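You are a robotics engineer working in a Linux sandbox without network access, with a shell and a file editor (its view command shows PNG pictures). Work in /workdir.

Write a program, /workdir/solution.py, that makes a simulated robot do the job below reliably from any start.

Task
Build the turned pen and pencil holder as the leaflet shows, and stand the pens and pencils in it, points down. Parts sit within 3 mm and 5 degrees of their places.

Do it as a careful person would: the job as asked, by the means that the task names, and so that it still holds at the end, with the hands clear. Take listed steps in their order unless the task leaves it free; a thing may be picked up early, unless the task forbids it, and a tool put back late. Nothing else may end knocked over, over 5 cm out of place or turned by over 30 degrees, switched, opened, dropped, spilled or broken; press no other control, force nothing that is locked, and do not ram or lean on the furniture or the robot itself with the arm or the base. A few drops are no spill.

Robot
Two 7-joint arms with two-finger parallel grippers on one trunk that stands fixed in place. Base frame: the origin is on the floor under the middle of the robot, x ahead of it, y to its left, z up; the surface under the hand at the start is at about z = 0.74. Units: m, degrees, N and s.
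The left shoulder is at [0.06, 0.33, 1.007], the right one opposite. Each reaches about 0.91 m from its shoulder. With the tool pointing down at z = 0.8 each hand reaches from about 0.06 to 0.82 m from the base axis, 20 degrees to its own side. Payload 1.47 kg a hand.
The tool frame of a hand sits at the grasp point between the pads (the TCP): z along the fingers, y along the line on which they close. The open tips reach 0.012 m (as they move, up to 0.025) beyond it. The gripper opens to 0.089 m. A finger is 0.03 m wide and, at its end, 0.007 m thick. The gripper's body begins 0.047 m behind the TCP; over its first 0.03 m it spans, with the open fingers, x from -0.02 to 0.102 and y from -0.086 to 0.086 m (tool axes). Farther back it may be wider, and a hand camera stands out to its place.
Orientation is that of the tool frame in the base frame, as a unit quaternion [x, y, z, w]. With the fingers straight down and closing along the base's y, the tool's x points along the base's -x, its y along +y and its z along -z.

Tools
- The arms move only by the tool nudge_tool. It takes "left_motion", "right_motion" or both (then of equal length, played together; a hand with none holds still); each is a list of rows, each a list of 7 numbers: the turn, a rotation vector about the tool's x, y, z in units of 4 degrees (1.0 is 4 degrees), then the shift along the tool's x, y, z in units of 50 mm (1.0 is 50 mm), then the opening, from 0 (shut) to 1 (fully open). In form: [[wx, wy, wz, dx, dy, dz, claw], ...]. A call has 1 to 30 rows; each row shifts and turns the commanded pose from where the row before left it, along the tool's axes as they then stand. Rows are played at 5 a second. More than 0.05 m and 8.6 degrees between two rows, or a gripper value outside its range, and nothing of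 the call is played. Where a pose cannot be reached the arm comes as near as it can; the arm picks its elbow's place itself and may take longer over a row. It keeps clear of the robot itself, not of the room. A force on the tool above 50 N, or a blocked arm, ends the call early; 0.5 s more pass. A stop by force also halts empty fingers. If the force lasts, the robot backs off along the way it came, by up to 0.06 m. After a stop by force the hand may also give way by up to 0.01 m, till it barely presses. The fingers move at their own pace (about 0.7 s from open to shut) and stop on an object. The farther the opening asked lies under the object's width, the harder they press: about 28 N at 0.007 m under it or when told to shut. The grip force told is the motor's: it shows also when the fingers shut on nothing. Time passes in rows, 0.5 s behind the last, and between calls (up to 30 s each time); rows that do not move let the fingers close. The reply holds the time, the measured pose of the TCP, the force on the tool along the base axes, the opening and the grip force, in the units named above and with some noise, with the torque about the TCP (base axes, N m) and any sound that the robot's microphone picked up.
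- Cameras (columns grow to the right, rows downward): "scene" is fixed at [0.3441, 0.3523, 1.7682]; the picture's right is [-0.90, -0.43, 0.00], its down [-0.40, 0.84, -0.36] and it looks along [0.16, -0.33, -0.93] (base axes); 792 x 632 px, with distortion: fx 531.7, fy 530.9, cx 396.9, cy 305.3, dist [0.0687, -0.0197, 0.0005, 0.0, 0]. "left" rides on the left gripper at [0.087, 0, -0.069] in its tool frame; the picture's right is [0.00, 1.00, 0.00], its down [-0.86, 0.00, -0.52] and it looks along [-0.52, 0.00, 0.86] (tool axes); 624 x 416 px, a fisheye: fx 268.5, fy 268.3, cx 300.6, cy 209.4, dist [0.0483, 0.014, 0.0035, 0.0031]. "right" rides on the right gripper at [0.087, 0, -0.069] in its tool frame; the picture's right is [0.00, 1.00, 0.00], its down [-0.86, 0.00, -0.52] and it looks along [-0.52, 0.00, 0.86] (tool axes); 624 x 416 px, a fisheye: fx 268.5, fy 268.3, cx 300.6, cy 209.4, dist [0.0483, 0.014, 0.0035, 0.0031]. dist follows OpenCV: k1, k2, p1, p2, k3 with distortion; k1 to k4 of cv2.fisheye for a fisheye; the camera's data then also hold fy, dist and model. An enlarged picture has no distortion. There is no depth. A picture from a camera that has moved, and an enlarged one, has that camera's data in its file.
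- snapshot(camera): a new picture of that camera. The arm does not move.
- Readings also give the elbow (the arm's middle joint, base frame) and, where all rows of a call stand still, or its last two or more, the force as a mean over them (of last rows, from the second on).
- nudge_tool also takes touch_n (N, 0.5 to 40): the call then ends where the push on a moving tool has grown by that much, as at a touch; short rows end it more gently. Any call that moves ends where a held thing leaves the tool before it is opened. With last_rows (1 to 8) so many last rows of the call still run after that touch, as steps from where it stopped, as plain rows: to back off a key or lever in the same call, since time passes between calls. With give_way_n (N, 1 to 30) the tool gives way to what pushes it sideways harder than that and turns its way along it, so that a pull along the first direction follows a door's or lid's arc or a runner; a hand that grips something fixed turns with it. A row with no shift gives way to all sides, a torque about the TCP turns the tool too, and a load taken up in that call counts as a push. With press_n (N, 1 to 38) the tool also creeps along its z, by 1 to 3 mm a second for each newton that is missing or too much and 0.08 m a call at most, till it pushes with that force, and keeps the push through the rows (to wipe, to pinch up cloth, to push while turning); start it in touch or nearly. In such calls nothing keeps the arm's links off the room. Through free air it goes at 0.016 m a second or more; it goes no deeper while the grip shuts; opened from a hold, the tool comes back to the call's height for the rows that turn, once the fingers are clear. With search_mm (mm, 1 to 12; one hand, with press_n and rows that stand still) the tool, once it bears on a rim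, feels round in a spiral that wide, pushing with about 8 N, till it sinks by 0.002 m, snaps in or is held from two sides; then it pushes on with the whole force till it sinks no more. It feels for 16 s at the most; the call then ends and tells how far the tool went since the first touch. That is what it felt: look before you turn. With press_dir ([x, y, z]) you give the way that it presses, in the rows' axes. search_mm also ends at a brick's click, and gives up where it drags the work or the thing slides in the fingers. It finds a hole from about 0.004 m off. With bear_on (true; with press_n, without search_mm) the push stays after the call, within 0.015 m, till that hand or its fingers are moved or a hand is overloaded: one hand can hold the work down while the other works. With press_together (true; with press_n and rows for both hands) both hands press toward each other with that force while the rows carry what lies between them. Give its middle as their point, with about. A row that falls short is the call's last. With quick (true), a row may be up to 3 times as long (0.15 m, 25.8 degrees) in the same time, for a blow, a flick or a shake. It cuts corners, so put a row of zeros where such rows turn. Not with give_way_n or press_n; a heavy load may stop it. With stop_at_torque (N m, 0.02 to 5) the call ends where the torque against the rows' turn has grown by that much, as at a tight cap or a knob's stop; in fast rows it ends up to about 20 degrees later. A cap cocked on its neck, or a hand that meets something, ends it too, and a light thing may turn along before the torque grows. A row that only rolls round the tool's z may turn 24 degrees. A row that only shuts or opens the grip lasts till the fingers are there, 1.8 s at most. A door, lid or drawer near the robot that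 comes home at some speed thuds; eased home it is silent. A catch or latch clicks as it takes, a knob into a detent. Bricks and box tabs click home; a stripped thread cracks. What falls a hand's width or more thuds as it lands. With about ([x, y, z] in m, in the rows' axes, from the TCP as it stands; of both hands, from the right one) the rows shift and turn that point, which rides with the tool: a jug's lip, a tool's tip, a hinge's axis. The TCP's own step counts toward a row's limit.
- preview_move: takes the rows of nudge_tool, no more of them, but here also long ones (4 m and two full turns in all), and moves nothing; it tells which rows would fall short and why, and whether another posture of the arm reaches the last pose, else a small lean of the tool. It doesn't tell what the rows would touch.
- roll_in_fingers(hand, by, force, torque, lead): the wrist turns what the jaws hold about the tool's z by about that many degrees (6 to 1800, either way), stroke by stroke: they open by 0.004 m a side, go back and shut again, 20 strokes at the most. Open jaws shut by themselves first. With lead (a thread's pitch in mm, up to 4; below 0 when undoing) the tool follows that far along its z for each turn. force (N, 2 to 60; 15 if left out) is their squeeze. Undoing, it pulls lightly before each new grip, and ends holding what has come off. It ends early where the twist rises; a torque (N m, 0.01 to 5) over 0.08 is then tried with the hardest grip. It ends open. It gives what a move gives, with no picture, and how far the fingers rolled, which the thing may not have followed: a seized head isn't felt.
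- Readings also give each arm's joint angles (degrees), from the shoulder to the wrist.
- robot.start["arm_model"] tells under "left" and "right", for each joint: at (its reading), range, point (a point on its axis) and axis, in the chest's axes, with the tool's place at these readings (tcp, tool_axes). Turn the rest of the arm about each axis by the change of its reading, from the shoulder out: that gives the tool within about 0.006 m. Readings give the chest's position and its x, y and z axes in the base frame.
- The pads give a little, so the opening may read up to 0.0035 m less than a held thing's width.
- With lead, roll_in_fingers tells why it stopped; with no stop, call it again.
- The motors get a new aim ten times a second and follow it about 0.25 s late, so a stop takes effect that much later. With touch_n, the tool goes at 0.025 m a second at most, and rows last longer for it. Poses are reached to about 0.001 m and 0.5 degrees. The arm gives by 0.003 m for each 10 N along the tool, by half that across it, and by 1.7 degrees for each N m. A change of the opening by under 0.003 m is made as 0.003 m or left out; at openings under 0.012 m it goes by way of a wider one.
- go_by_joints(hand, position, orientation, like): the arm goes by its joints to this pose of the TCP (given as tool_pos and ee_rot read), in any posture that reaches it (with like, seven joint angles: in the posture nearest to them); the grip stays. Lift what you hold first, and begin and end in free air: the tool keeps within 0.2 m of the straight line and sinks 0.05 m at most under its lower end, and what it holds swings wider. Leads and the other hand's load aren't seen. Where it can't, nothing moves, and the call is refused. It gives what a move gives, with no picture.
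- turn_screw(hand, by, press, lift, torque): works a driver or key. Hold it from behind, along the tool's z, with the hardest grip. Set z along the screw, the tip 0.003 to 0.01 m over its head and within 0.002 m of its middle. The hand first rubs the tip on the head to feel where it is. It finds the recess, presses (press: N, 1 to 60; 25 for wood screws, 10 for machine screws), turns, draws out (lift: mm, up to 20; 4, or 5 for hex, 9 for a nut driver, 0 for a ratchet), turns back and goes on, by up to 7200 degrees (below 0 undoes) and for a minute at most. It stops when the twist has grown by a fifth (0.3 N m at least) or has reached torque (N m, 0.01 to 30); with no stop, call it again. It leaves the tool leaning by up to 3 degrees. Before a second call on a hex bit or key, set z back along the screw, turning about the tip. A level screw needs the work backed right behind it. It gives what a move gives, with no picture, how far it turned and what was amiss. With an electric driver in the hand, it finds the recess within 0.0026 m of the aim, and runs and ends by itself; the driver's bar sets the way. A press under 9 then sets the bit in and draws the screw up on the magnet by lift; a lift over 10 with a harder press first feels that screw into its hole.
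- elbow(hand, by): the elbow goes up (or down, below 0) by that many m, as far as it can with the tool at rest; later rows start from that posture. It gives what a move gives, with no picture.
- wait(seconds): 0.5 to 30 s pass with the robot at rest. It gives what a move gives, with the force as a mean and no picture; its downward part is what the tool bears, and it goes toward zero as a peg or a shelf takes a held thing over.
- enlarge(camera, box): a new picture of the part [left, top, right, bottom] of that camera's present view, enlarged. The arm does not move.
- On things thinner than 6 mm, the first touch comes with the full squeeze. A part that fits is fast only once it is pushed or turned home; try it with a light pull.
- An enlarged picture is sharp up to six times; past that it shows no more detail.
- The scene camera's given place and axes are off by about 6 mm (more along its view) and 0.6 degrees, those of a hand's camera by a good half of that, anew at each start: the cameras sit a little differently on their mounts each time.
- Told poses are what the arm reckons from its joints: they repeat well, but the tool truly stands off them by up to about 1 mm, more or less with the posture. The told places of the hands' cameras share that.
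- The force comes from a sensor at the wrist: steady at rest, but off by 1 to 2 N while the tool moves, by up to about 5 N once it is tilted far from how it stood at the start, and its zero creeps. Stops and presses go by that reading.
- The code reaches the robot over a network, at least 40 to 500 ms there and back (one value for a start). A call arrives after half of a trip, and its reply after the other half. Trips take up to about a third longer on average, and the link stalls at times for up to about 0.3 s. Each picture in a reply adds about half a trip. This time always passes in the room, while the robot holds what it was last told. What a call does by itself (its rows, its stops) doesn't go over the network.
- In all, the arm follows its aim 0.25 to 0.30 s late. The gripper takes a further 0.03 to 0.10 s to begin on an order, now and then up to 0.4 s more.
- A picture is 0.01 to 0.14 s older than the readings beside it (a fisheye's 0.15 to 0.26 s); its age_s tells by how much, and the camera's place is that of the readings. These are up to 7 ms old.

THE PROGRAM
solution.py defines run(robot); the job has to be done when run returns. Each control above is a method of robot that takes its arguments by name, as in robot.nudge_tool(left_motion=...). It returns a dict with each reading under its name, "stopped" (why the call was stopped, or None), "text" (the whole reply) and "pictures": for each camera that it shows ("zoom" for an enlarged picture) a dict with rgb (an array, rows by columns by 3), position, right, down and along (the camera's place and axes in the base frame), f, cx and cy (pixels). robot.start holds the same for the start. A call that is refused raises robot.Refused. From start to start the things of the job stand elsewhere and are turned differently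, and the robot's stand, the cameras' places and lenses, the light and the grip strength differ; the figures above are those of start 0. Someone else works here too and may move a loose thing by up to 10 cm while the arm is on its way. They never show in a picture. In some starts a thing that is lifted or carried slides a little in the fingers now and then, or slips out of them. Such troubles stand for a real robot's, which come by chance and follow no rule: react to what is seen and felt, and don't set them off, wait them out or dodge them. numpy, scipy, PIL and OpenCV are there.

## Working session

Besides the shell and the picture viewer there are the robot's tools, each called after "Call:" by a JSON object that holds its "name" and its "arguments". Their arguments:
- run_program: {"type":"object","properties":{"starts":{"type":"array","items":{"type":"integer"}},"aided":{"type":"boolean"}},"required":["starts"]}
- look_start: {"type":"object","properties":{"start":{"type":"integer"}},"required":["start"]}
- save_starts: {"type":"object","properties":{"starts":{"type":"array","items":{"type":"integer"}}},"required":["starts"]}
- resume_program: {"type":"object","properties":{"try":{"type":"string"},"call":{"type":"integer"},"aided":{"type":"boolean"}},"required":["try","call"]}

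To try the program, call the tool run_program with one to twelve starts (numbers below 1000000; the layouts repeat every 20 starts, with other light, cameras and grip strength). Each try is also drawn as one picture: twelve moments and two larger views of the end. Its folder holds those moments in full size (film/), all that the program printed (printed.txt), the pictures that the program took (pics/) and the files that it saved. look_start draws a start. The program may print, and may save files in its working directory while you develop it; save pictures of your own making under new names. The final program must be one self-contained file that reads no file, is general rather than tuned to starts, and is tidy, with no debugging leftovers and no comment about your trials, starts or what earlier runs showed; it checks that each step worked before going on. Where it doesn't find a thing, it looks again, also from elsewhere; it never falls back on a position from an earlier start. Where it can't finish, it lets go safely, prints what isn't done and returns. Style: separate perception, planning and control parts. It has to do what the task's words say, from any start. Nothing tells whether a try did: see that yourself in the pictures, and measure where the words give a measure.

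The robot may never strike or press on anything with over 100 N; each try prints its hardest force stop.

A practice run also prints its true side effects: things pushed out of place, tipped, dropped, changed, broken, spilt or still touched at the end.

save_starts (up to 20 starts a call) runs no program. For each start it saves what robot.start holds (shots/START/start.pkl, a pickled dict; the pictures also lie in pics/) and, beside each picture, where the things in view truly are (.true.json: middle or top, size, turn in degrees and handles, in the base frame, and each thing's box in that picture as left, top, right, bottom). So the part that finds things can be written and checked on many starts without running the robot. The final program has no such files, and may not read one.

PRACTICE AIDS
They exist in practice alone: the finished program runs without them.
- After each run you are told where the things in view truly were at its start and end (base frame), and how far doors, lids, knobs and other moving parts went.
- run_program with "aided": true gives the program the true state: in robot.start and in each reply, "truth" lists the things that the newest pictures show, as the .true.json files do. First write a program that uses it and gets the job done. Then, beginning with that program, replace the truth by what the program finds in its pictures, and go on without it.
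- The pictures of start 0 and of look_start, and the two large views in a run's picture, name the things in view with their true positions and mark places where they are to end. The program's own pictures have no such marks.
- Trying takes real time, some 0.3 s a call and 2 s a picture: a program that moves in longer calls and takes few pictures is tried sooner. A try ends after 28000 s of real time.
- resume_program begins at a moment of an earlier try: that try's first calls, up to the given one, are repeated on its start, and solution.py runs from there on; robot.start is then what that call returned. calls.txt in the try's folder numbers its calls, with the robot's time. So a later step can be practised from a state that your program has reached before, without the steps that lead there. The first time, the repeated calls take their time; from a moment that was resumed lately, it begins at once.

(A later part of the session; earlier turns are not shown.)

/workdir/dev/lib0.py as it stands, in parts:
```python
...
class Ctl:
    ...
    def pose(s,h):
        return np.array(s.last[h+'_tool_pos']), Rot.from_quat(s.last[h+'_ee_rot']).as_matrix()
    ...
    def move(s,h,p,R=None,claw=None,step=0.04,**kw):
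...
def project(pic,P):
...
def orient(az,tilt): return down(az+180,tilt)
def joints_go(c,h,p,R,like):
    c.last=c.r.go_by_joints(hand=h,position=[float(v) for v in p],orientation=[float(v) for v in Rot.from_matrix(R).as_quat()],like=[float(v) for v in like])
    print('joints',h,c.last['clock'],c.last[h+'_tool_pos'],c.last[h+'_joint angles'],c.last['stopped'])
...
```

View /workdir/dev/a.png

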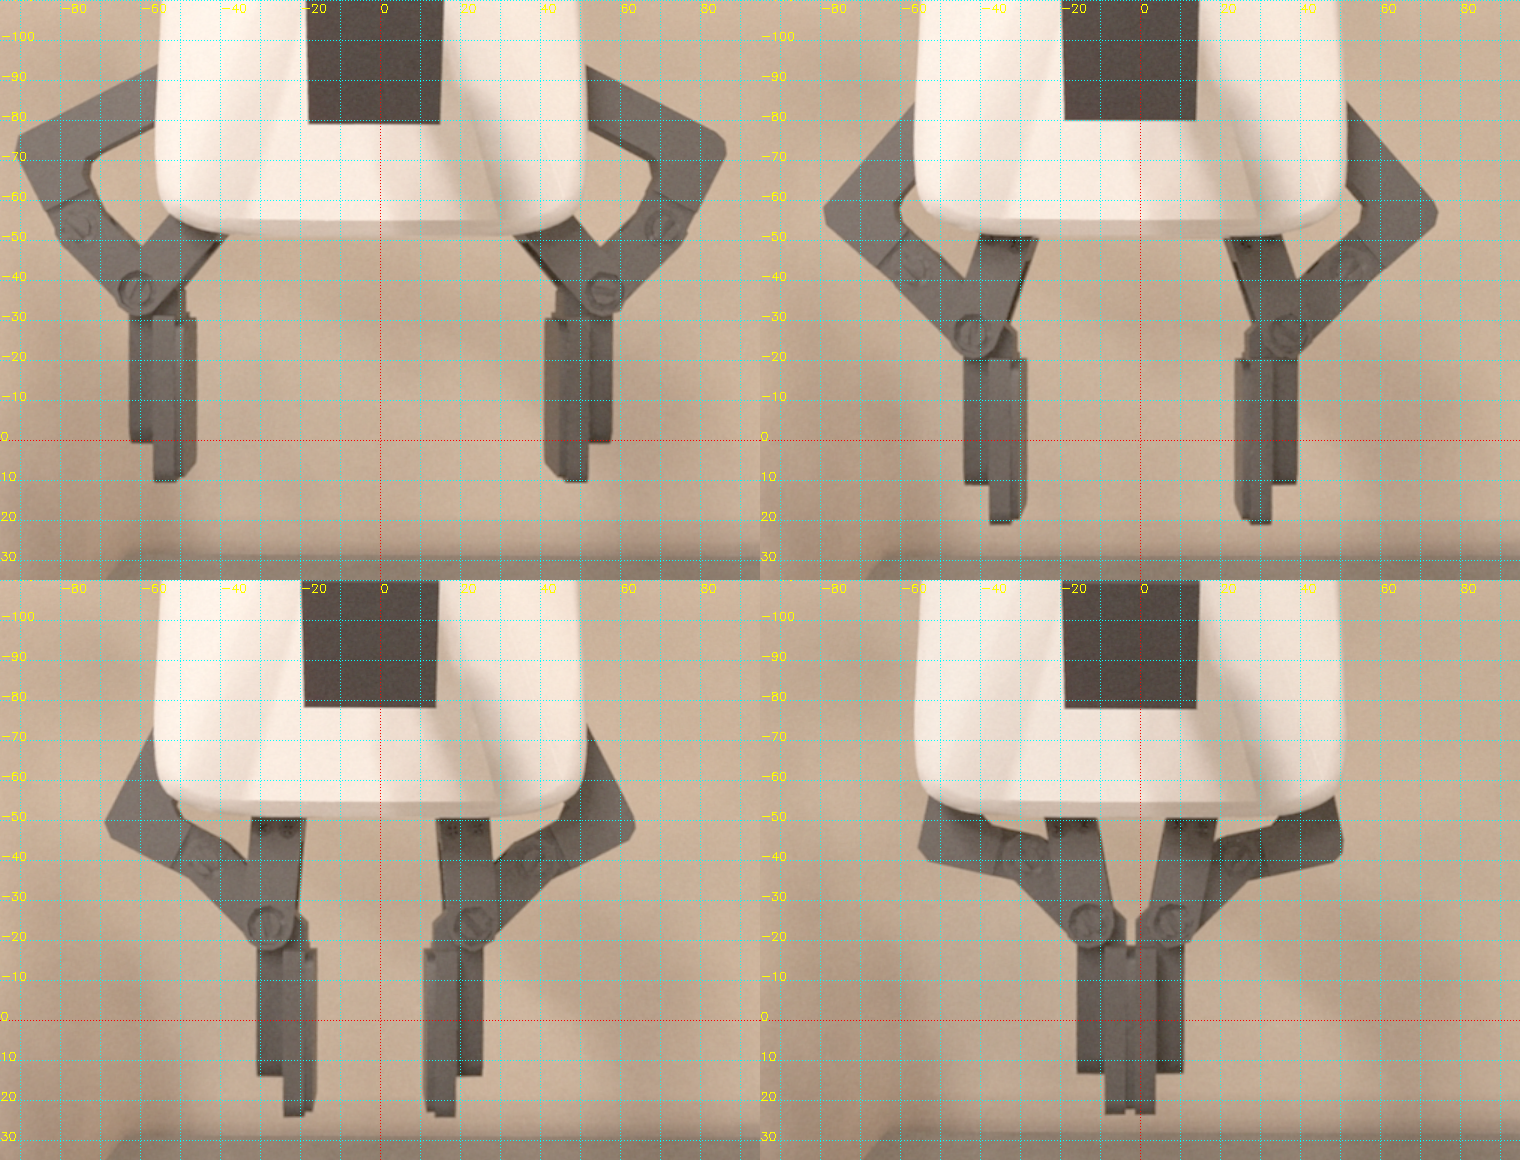

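View /workdir/dev/b.png

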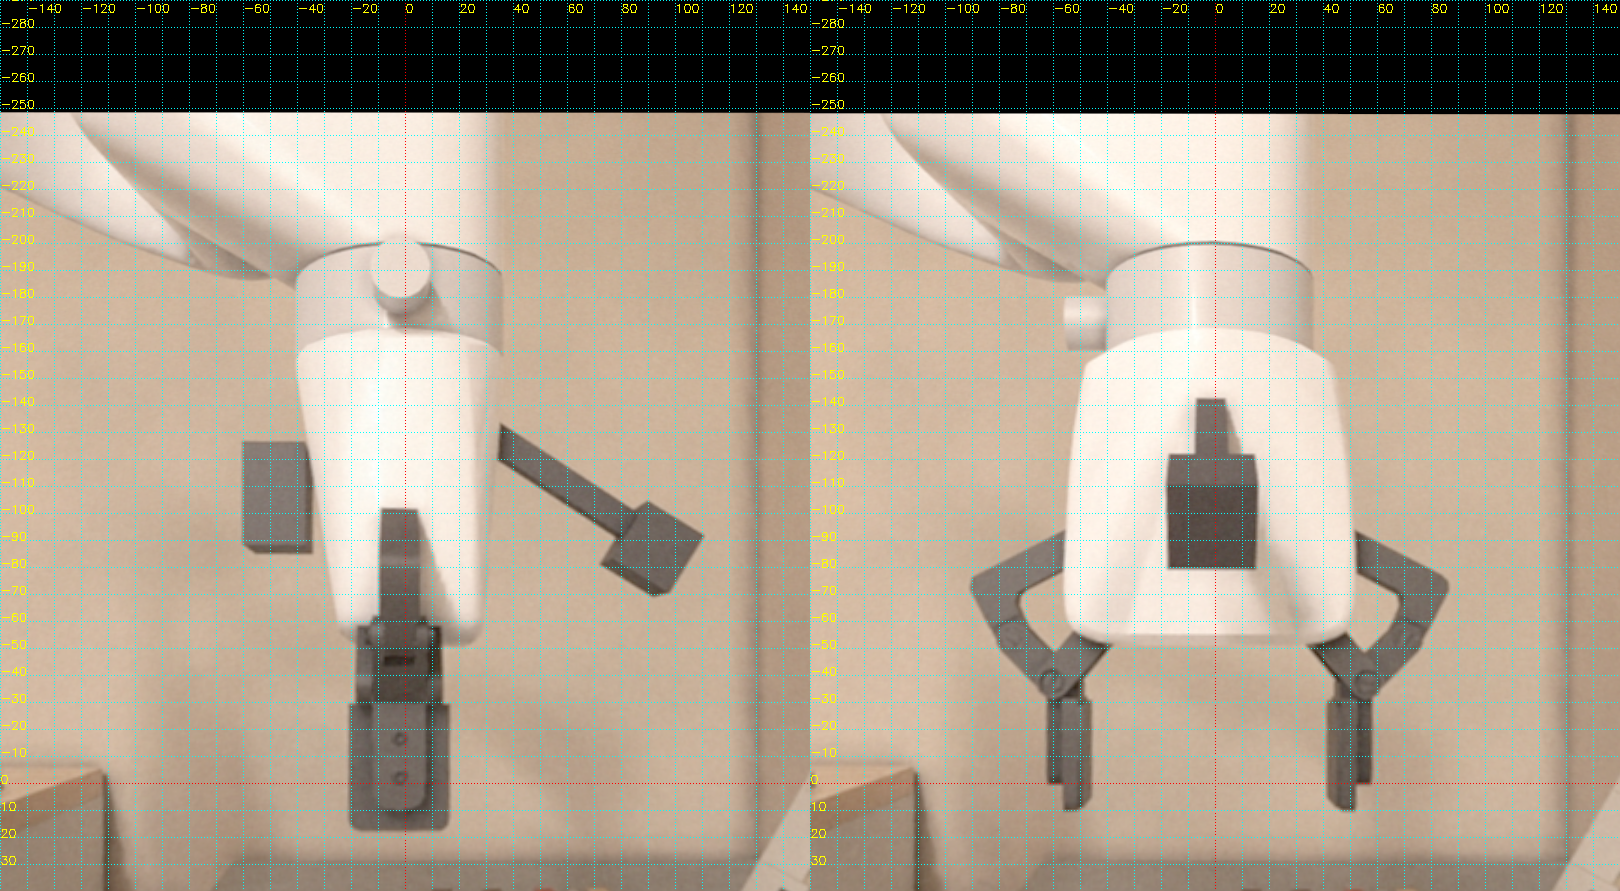

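```bash
cd /workdir && cat > dev/util.py <<'E'
import json,cv2,glob,pickle,numpy as np,sys
sys.path.insert(0,'/workdir/dev')
np.set_printoptions(precision=4,suppress=True,linewidth=160)
def load(f):
    d={k:(np.array(v) if isinstance(v,list) else v) for k,v in json.load(open(f[:-4]+'.json')).items()}; d['rgb']=cv2.imread(f)[:,:,::-1].copy(); return d
def save(f,im): cv2.imwrite(f,np.ascontiguousarray(im[:,:,::-1]) if im.ndim==3 else im)
def mosaic(ims,cols):
    h=max(i.shape[0] for i in ims); w=max(i.shape[1] for i in ims); rows=-(-len(ims)//cols)
    o=np.zeros((rows*h,cols*w,3),np.uint8)
    for k,i in enumerate(ims):
        if i.ndim==2: i=np.dstack([i]*3)
        o[k//cols*h:k//cols*h+i.shape[0],k%cols*w:k%cols*w+i.shape[1]]=i
    return o
E
cat > dev/t3.py <<'E'
from util import *
from lib0 import project
from scipy.optimize import least_squares
fs=sorted(glob.glob('runs/004_start0/pics/*zoom.png'))
items=[(0,'rim',[0.406,0.056,0.763],40),(2,'red',[0.433,0.389,0.756],40),(4,'foot',[0.575,0.192,0.781],40),(6,'walnut',[0.702,0.379,0.756],40),(8,'tall',[0.717,0.221,0.775],40),(10,'top',[0.504,-0.203,0.759],38.5),(14,'dish',[0.733,-0.133,0.765],28),(12,'base',[0.594,-0.001,0.76],100)]
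ims=[]
for i,n,c,R in items:
    pic=load(fs[i]); c=np.array(c); s=7 if R<50 else 3; L=45 if R<50 else 105
    u=np.arange(-L,L,1/s); U,V=np.meshgrid(u,u)
    P=c+np.stack([-V.ravel(),-U.ravel(),0*U.ravel()],1)/1000
    uv=project(pic,P).reshape(*U.shape,2).astype(np.float32)
    im=cv2.remap(pic['rgb'],uv[...,0],uv[...,1],cv2.INTER_LINEAR); im=(255*(im/255.)**0.7).astype(np.uint8)
    m=int(L*s)
    for g in range(-L,L):
        if R>50 and g%5: continue
        x=int((g+L)*s); k=8 if g%10==0 else 5 if g%5==0 else 2
        im[m-k:m+k,x]=(0,255,255); im[x,m-k:m+k]=(0,255,255)
    ims.append(im)
save('dev/a.png',mosaic(ims[:6],3)); save('dev/b.png',mosaic(ims[6:],2))
E
PYTHONPATH=dev python3 dev/t3.py
```

```text
Traceback (most recent call last):
  File "/workdir/dev/t3.py", line 1, in <module>
    from util import *
  File "/workdir/dev/util.py", line 1, in <module>
    import json,cv2,glob,pickle,numpy as np,sys
ModuleNotFoundError: No module named 'cv2'
```

View /workdir/dev/a.png

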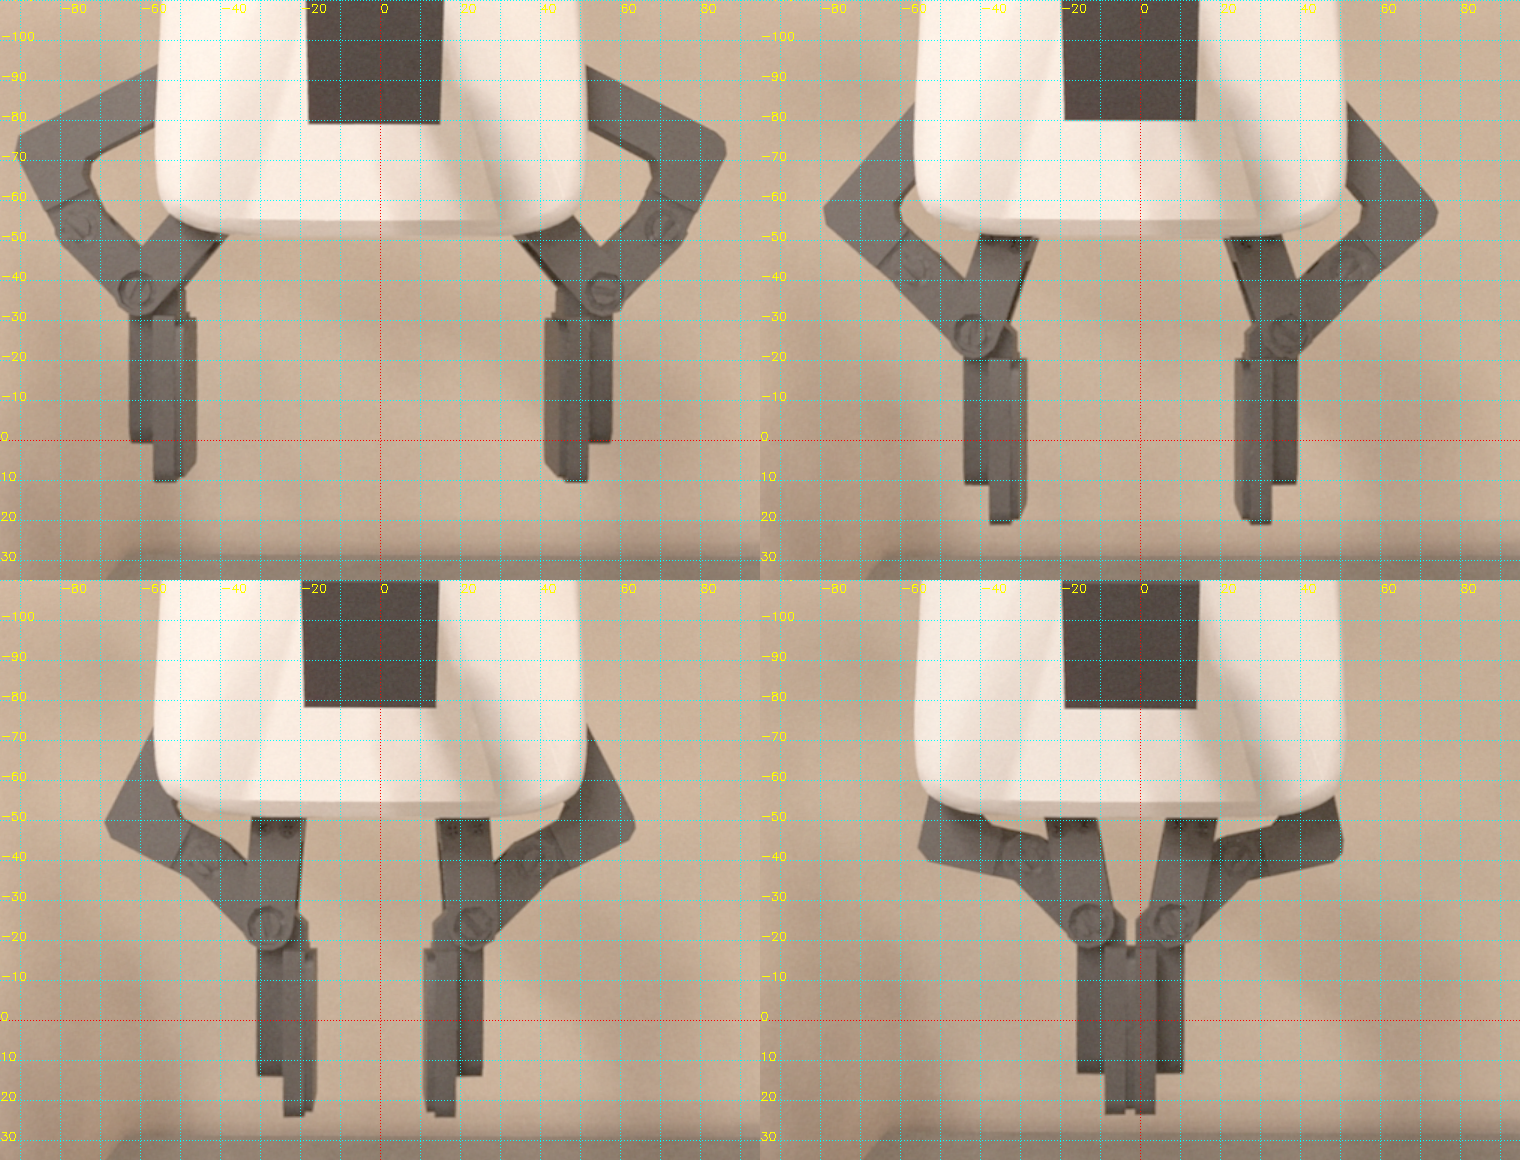

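View /workdir/dev/b.png

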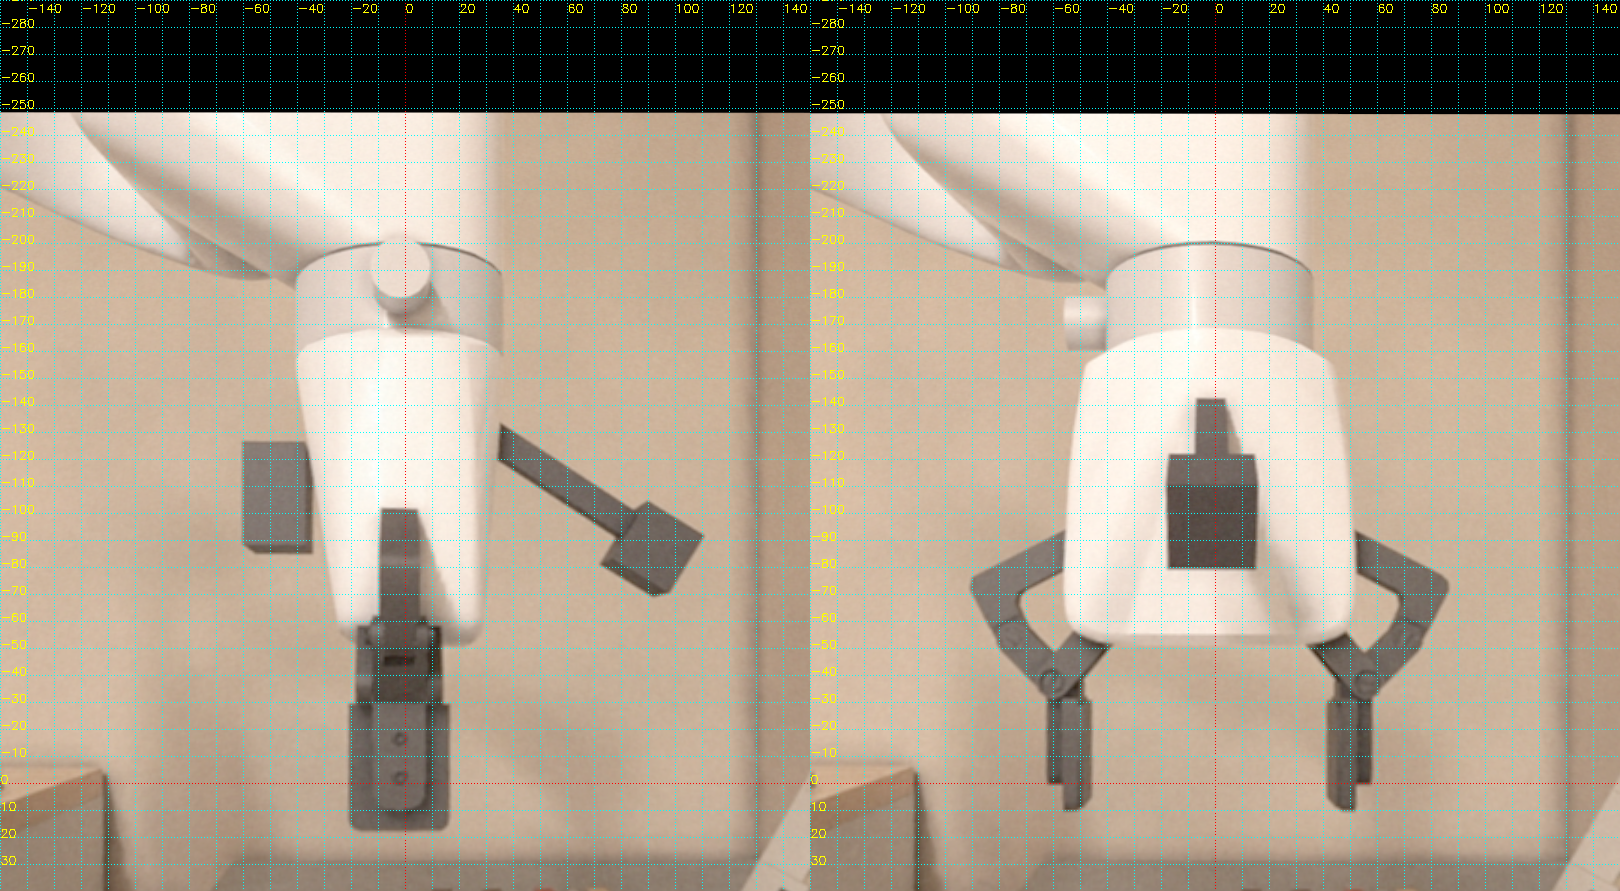

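```bash
cd /workdir && python3 dev/t3.py && python3 -c "import cv2,scipy,numpy;print(cv2.__version__,scipy.__version__,numpy.__version__)"
```

```text
4.12.0 1.16.1 2.3.5
```

View /workdir/dev/a.png

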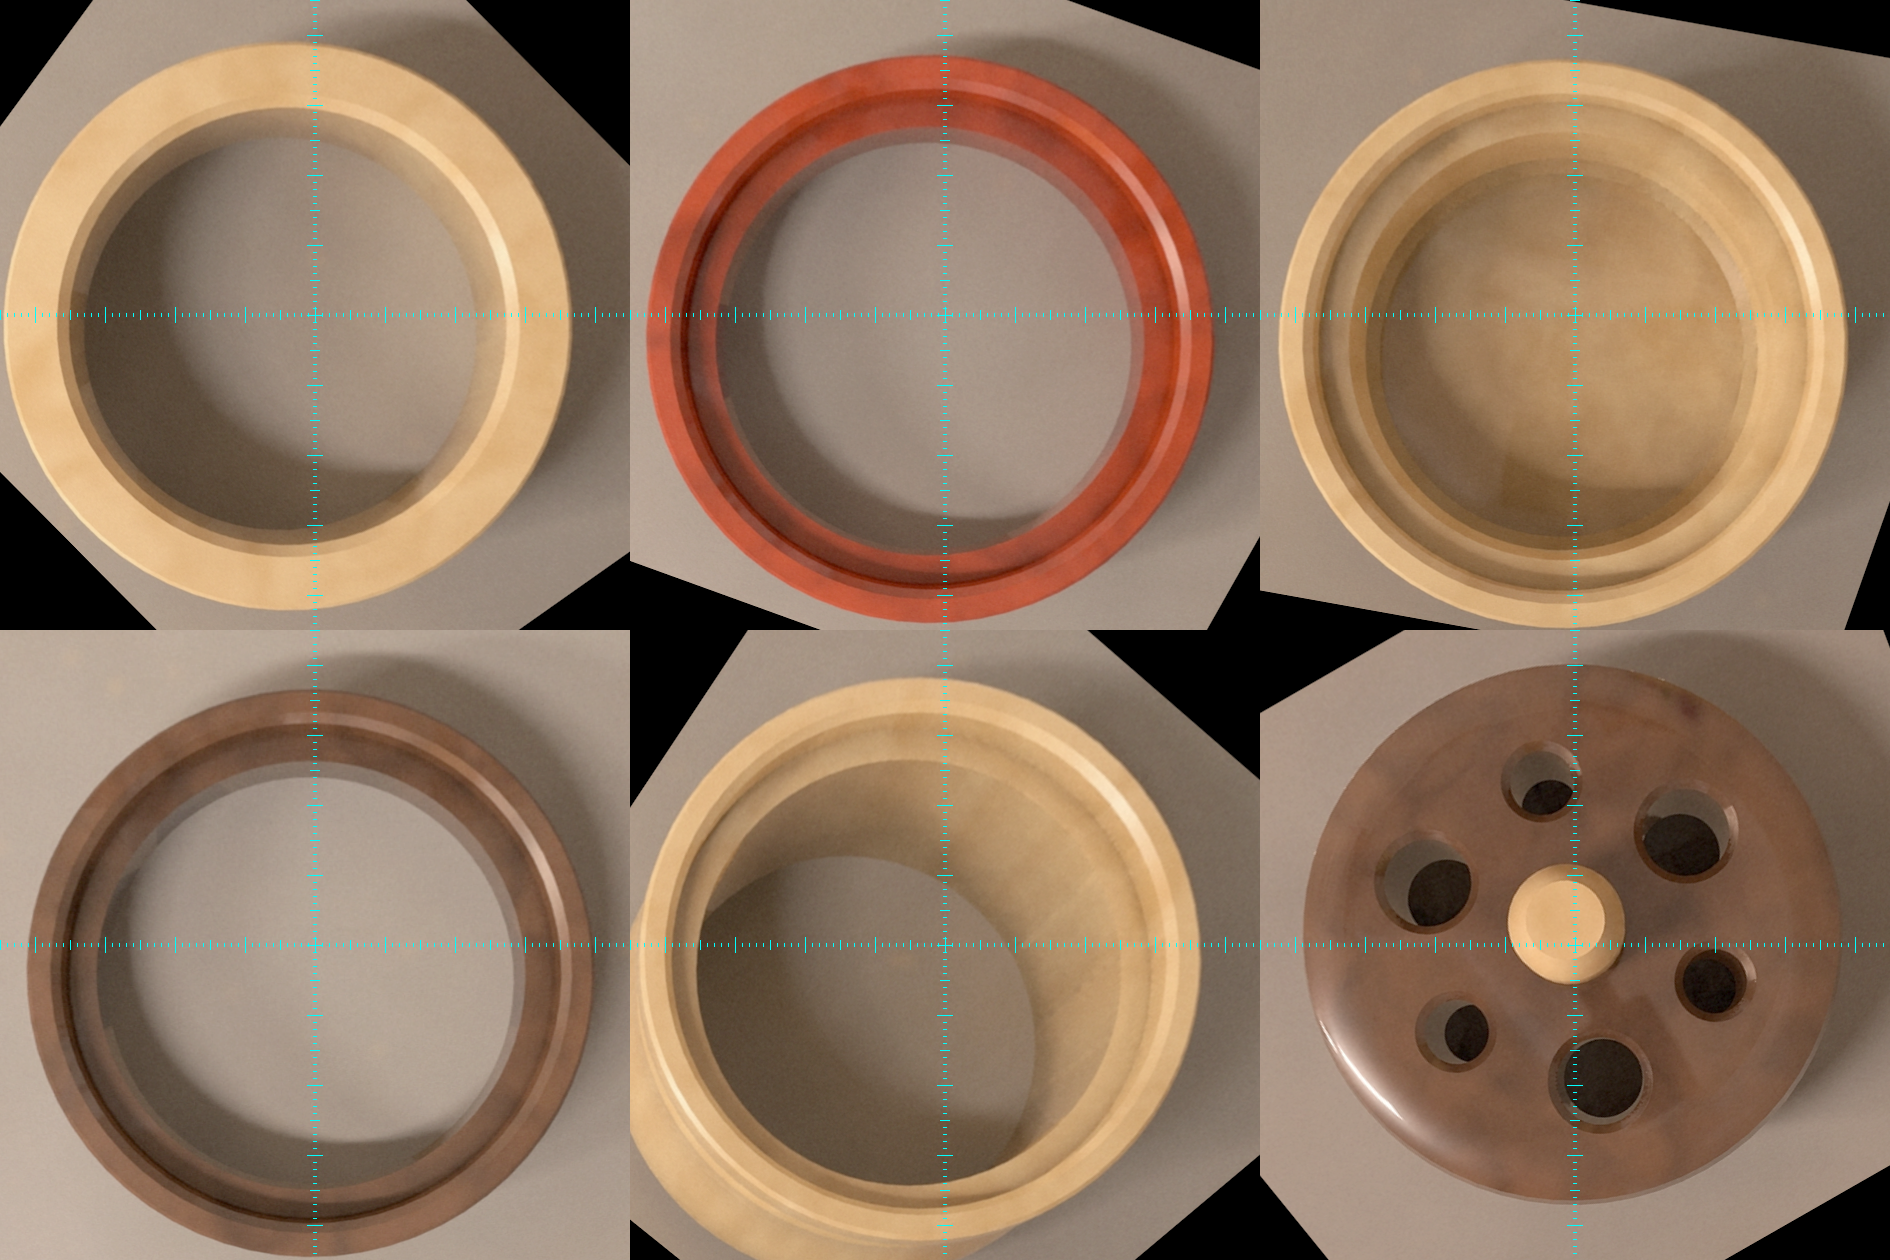

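View /workdir/dev/b.png

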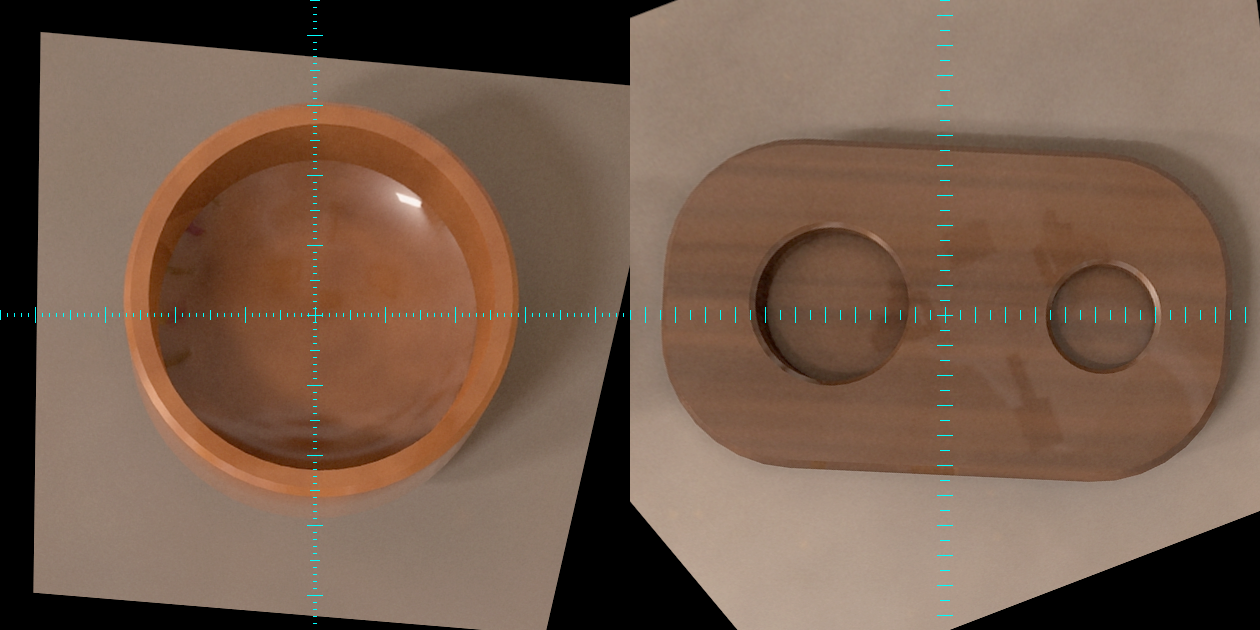

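```bash
cd /workdir
cat dev/lib0.py > solution.py; cat >> solution.py <<'E'
import pickle
def tip(w): return (12-42.04+np.sqrt(55**2-(w*500-9)**2))/1000
LOG=[]
def zoom(c,h,P,rad,tag):
    p,R=c.pose(h); pic=dict(c.r.start['pictures'][h]); m=c.mount[h]
    pic['position']=p+R@m[0]; pic['right'],pic['down'],pic['along']=(R@m[1]).T
    u=project(pic,P)[0]; s=pic['f']*rad/np.linalg.norm(P-pic['position'])
    box=[int(u[0]-s),int(u[1]-s),int(u[0]+s),int(u[1]+s)]
    box=[max(0,box[0]),max(0,box[1]),min(624,box[2]),min(416,box[3])]
    r=c.r.enlarge(camera=h,box=box)
    LOG.append(dict(tag=tag,hand=h,pic=r['pictures']['zoom'],state={k:v for k,v in c.last.items() if k!='pictures'},truth=r.get('truth')))
    pickle.dump(LOG,open('log.pkl','wb'))
    return r
def exact(c,h,p,R):
    c.move(h,p,R)
    if np.linalg.norm(c.pose(h)[0]-p)>0.0004: c.move(h,p,R)
def run(robot):
    c=Ctl(robot); c.mount={}
    for h in ['left','right']:
        p,R=c.pose(h); pic=robot.start['pictures'][h]
        c.mount[h]=(R.T@(pic['position']-p),R.T@np.array([pic['right'],pic['down'],pic['along']]).T)
    T={t['name']:np.array(t['centre']) for t in robot.start['truth']}
    park={'left':[0.4,0.5,1.05],'right':[0.4,-0.5,1.05]}
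    for h in park: joints_go(c,h,park[h],orient(0,20),[0,0,0,120,0,40,0])
    a=np.radians(-93); ax=np.array([np.cos(a),np.sin(a),0]); B=np.array([0.594,-0.001,0.76])
    S=B-0.038*ax; D=B+0.053*ax
    up=np.array([0,0,1.])
    def job(h,name,src,dst,w,h0,d,az0,az1,tilt,open_w=0.089,hgt=0.02,rad=0.05):
        print('=====',name)
        def tcp(P,az):
            R=orient(az,tilt); f=np.array([np.cos(np.radians(az)),np.sin(np.radians(az)),0])
            return P+h0*up-d*f-R@[-0.016,0,tip(w)],R
        p,R=tcp(src,az0); c.move(h,[*p[:2],1.0],R,claw=min(1,open_w/0.089))
        exact(c,h,p+0.05*up,R); c.last=robot.wait(seconds=0.5); zoom(c,h,src+hgt*up,rad,name+' pre')
        c.move(h,p,R,step=0.01,touch_n=8)
        c.move(h,p,R,claw=max(0,w-0.009)/0.089); c.last=robot.wait(seconds=0.5)
        print('grip',c.last[h+'_grip_width'],c.last[h+'_grasp_force'],c.last[h+'_contact_force'])
        lift=0.07 if hgt<0.1 else 0.17
        c.move(h,p+lift*up,R,step=0.02)
        c.move(h,[*p[:2],max(1.0,p[2]+lift)],R); zp=c.pose(h)[0][2]
        c.last=robot.wait(seconds=0.5)
        zoom(c,h,src+(hgt if hgt<0.1 else 0.05)*up+c.pose(h)[0]-p,rad,name+' held')
        o='left' if h=='right' else 'right'
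        q,R1=tcp(dst,az1); hov=0.03 if hgt<0.1 else 0.13
        c.move(h,[*q[:2],max(zp,q[2]+hov)],R1)
        exact(c,h,q+hov*up,R1); c.last=robot.wait(seconds=0.5)
        zoom(c,h,dst+(hgt if hgt<0.1 else 0.05)*up+hov*up,rad*1.3,name+' hover')
        zoom(c,o,dst+(0.03 if hgt<0.1 else 0.18)*up,0.07 if hgt<0.1 else 0.12,name+' side')
        exact(c,h,q+(0.012 if hgt<0.1 else 0.12)*up,R1)
        c.move(h,q-0.006*up,R1,step=0.002 if hgt<0.1 else 0.005,touch_n=4); print(c.last['text'].split('chest')[0][-200:] if 'sound' in c.last['text'] else '')
        c.last=robot.wait(seconds=0.5); print('at',np.round((c.pose(h)[0]-q)*1000,1),c.last[h+'_contact_force'])
        p1=c.pose(h)[0]; c.move(h,p1,R1,claw=min(1,open_w/0.089)); c.move(h,p1+0.06*up,R1); c.last=robot.wait(seconds=0.5)
        r=zoom(c,h,dst+hgt*up,rad,name+' done')
        print([t for t in r['truth'] if t['name']==name])
        c.move(h,[*p1[:2],max(1.0,p1[2]+0.06)],R1)
    g=lambda n: np.array([*T[n][:2],0.74])
    c.move('right',[0.50,-0.22,0.90],orient(50,75))
    z=0.76
    job('left','cup foot',g('cup foot'),np.array([*S[:2],z-0.006]),0.08,0.024,0.008,-15,-30,25,hgt=0.041); z+=0.035
    job('left','walnut band',g('walnut band'),np.array([*S[:2],z-0.005]),0.08,0.0055,0.006,0,-30,25,hgt=0.016); z+=0.011
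    job('left','tall maple ring',g('tall maple ring'),np.array([*S[:2],z-0.005]),0.08,0.018,0.008,-10,-30,25,hgt=0.035); z+=0.030
    job('left','red band',g('red band'),np.array([*S[:2],z-0.005]),0.08,0.0055,0.006,0,-30,25,hgt=0.016); z+=0.011
    job('left','grooved cup rim',g('grooved cup rim'),np.array([*S[:2],z-0.005]),0.08,0.007,0.008,-35,-30,25,hgt=0.023); z+=0.018
    c.move('left',[0.4,0.35,1.05],orient(-20,30)); c.move('right',[0.5,-0.22,1.05],orient(20,30)); c.move('left',[0.50,0.24,0.96],orient(-45,75))
    job('right','drilled top',g('drilled top'),np.array([*S[:2],z-0.011]),0.015,0.0215,0.006,44,0,20,open_w=0.04,hgt=0.019)
    job('right','paper clip dish',g('paper clip dish'),np.array([*D[:2],0.755]),0.056,0.009,0.008,10,20,25,open_w=0.075,hgt=0.025,rad=0.04)
    job('right','turned pen',np.array([0.623,-0.256,0.746]),np.array([*(S+0.0213*ax)[:2],0.766]),0.011,0.125,0.006,0,30,25,open_w=0.03,hgt=0.145,rad=0.04)
    b=np.radians(-93+60); 
    job('right','green pencil',np.array([0.661,-0.255,0.746]),np.array([*(S+0.0213*np.array([np.cos(b),np.sin(b),0]))[:2],0.766]),0.008,0.146,0.004,0,30,25,open_w=0.02,hgt=0.16,rad=0.04)
E
```

```text
(no output)
```

Call:
{"name": "run_program", "arguments": {"starts": [0], "aided": true}}

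```text
start 0: the program ran to its end; ended at 332 s after 252 calls; force stops 0; side effects: none; picture: runs/006_start0/film.png
truly, at the start (base frame, m): desk base middle [0.594, -0.001, 0.75], turned -93.0 degrees; cup foot middle [0.575, 0.192, 0.76], turned 80.0 degrees; walnut band middle [0.702, 0.379, 0.748], turned 139.0 degrees; tall maple ring middle [0.717, 0.221, 0.757], turned -96.0 degrees; red band middle [0.433, 0.389, 0.748], turned 44.0 degrees; grooved cup rim middle [0.406, 0.056, 0.751], turned 76.0 degrees; drilled top middle [0.504, -0.203, 0.76], turned -49.0 degrees; paper clip dish middle [0.733, -0.133, 0.752], turned -149.0 degrees; turned pen middle [0.623, -0.256, 0.819], turned 89.0 degrees; green pencil middle [0.661, -0.255, 0.826], turned 89.0 degrees; turned pen middle [0.702, -0.257, 0.819], turned 89.0 degrees; green pencil middle [0.742, -0.256, 0.826], turned 89.0 degrees; turned pen middle [0.782, -0.259, 0.819], turned 89.0 degrees; green pencil middle [0.821, -0.259, 0.826], turned 89.0 degrees; star knob middle [0.515, -0.465, 0.752], turned 90.0 degrees
truly, at the end (base frame, m): desk base middle [0.594, -0.001, 0.75], turned -93.0 degrees; cup foot middle [0.646, 0.142, 0.76], turned 84.0 degrees; walnut band middle [0.596, 0.04, 0.768], turned 110.0 degrees; tall maple ring middle [0.596, 0.041, 0.788], turned -115.0 degrees; red band middle [0.596, 0.037, 0.812], turned 14.0 degrees; grooved cup rim middle [0.595, 0.039, 0.826], turned 82.0 degrees; drilled top middle [0.568, -0.056, 0.779], turned -85.0 degrees; paper clip dish middle [0.733, -0.133, 0.752], turned -149.0 degrees; turned pen middle [0.569, -0.07, 0.787], turned 92.0 degrees; green pencil middle [0.548, -0.146, 0.744], turned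 108.0 degrees; turned pen middle [0.702, -0.257, 0.819], turned 89.0 degrees; green pencil middle [0.742, -0.256, 0.826], turned 89.0 degrees; turned pen middle [0.782, -0.259, 0.819], turned 89.0 degrees; green pencil middle [0.821, -0.259, 0.826], turned 89.0 degrees; drying block middle [0.723, -0.257, 0.765], turned -91.0 degrees; pen holder leaflet middle [0.895, 0.001, 0.873], turned -91.0 degrees
ame': 'turned pen', 'centre': [0.702, -0.257, 0.819], 'size': [0.011, 0.011, 0.145], 'yaw': 89.0, 'tilt': 1, 'foot_top_z': [0.746, 0.891]}, {'name': 'turned pen', 'centre': [0.782, -0.259, 0.819], 'size': [0.011, 0.011, 0.145], 'yaw': 89.0, 'tilt': 1, 'foot_top_z': [0.746, 0.891]}]
move right t 298.3 err mm [  0.1  -1.9 -50.3] deg [-0.08  0.01 -0.23] None F [0.1, 0.7, -0.6] []
===== green pencil
move right t 300.0 err mm [-0.6  1.  -0.3] deg [ 0.42 -0.29  0.21] None F [-0.1, 1.0, -0.4] []
move right t 300.9 err mm [ 0.5 -0.3 -0.1] deg [ 0.19  0.04 -0.31] None F [0.1, 0.7, -0.5] []
move right t 301.9 err mm [ 0.4 -0.3 -0.5] deg [-0.39  0.04  0.15] None F [0.3, 0.6, -0.9] []
move right t 306.2 err mm [-0.1  0.3 -0.1] deg [ 0.07  0.18 -0.34] None F [0.3, 0.6, -0.5] []
move right t 307.7 err mm [-0.  -0.2 -0.1] deg [-0.16 -0.07  0.2 ] None F [-0.1, 0.8, -0.6] []
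grip 0.0075 27.7 [0.0, 0.7, -0.7]
move right t 311.6 err mm [ -2.4  -0.8 -20.2] deg [ 0.11 -0.29  0.02] None F [-0.1, 0.9, -0.8] []
move right t 312.9 err mm [ -2.7  -0.8 -18.2] deg [ 0.2  -0.54  0.16] None F [0.1, 0.8, -0.8] []
move right t 315.7 err mm [ 3.560e+01 -2.353e+02 -2.000e-01] deg [  0.47  -0.47 -25.11] None F [0.0, 0.5, -0.7] []
move right t 316.7 err mm [  31.7 -219.1    0.4] deg [  0.69  -0.67 -23.2 ] None F [-0.2, 0.7, -0.8] []
move right t 317.6 err mm [  29.3 -209.5    0.3] deg [  0.69  -0.69 -22.13] None F [-0.2, 0.4, -0.8] []
move right t 320.5 err mm [  27.3 -200.4    9.2] deg [  0.95  -1.11 -21.17] None F [-0.1, 0.5, -0.9] []
move right t 321.5 err mm [  25.5 -193.4    8.1] deg [  0.94  -1.14 -20.58] None F [0.0, 0.5, -0.8] []
move right t 325.8 err mm [  19.5 -145.4   99.5] deg [  1.02  -0.99 -15.24] None F [-0.2, 0.5, -0.7] []

at [  19.4 -145.4   93.7] [0.0, 0.5, -0.6]
move right t 328.4 err mm [-1.   0.1 -0.4] deg [ 0.11  0.18 -0.18] None F [0.2, 0.6, -1.0] []
move right t 329.4 err mm [ -1.1   0.  -59.5] deg [ 0.12  0.04 -0.05] None F [0.1, 0.7, -0.8] []
[{'name': 'green pencil', 'centre': [0.548, -0.146, 0.744], 'size': [0.008, 0.008, 0.16], 'yaw': 108.0, 'tilt': 90, 'foot_top_z': [0.74, 0.748]}, {'name': 'green pencil', 'centre': [0.742, -0.256, 0.826], 'size': [0.008, 0.008, 0.16], 'yaw': 89.0, 'tilt': 1, 'foot_top_z': [0.746, 0.906]}, {'name': 'green pencil', 'centre': [0.821, -0.259, 0.826], 'size': [0.008, 0.008, 0.16], 'yaw': 89.0, 'tilt': 1, 'foot_top_z': [0.746, 0.906]}]
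move right t 331.9 err mm [ -1.8  -1.1 -56.2] deg [ 0.38 -0.38 -0.13] None F [0.1, 0.6, -1.0] []
```

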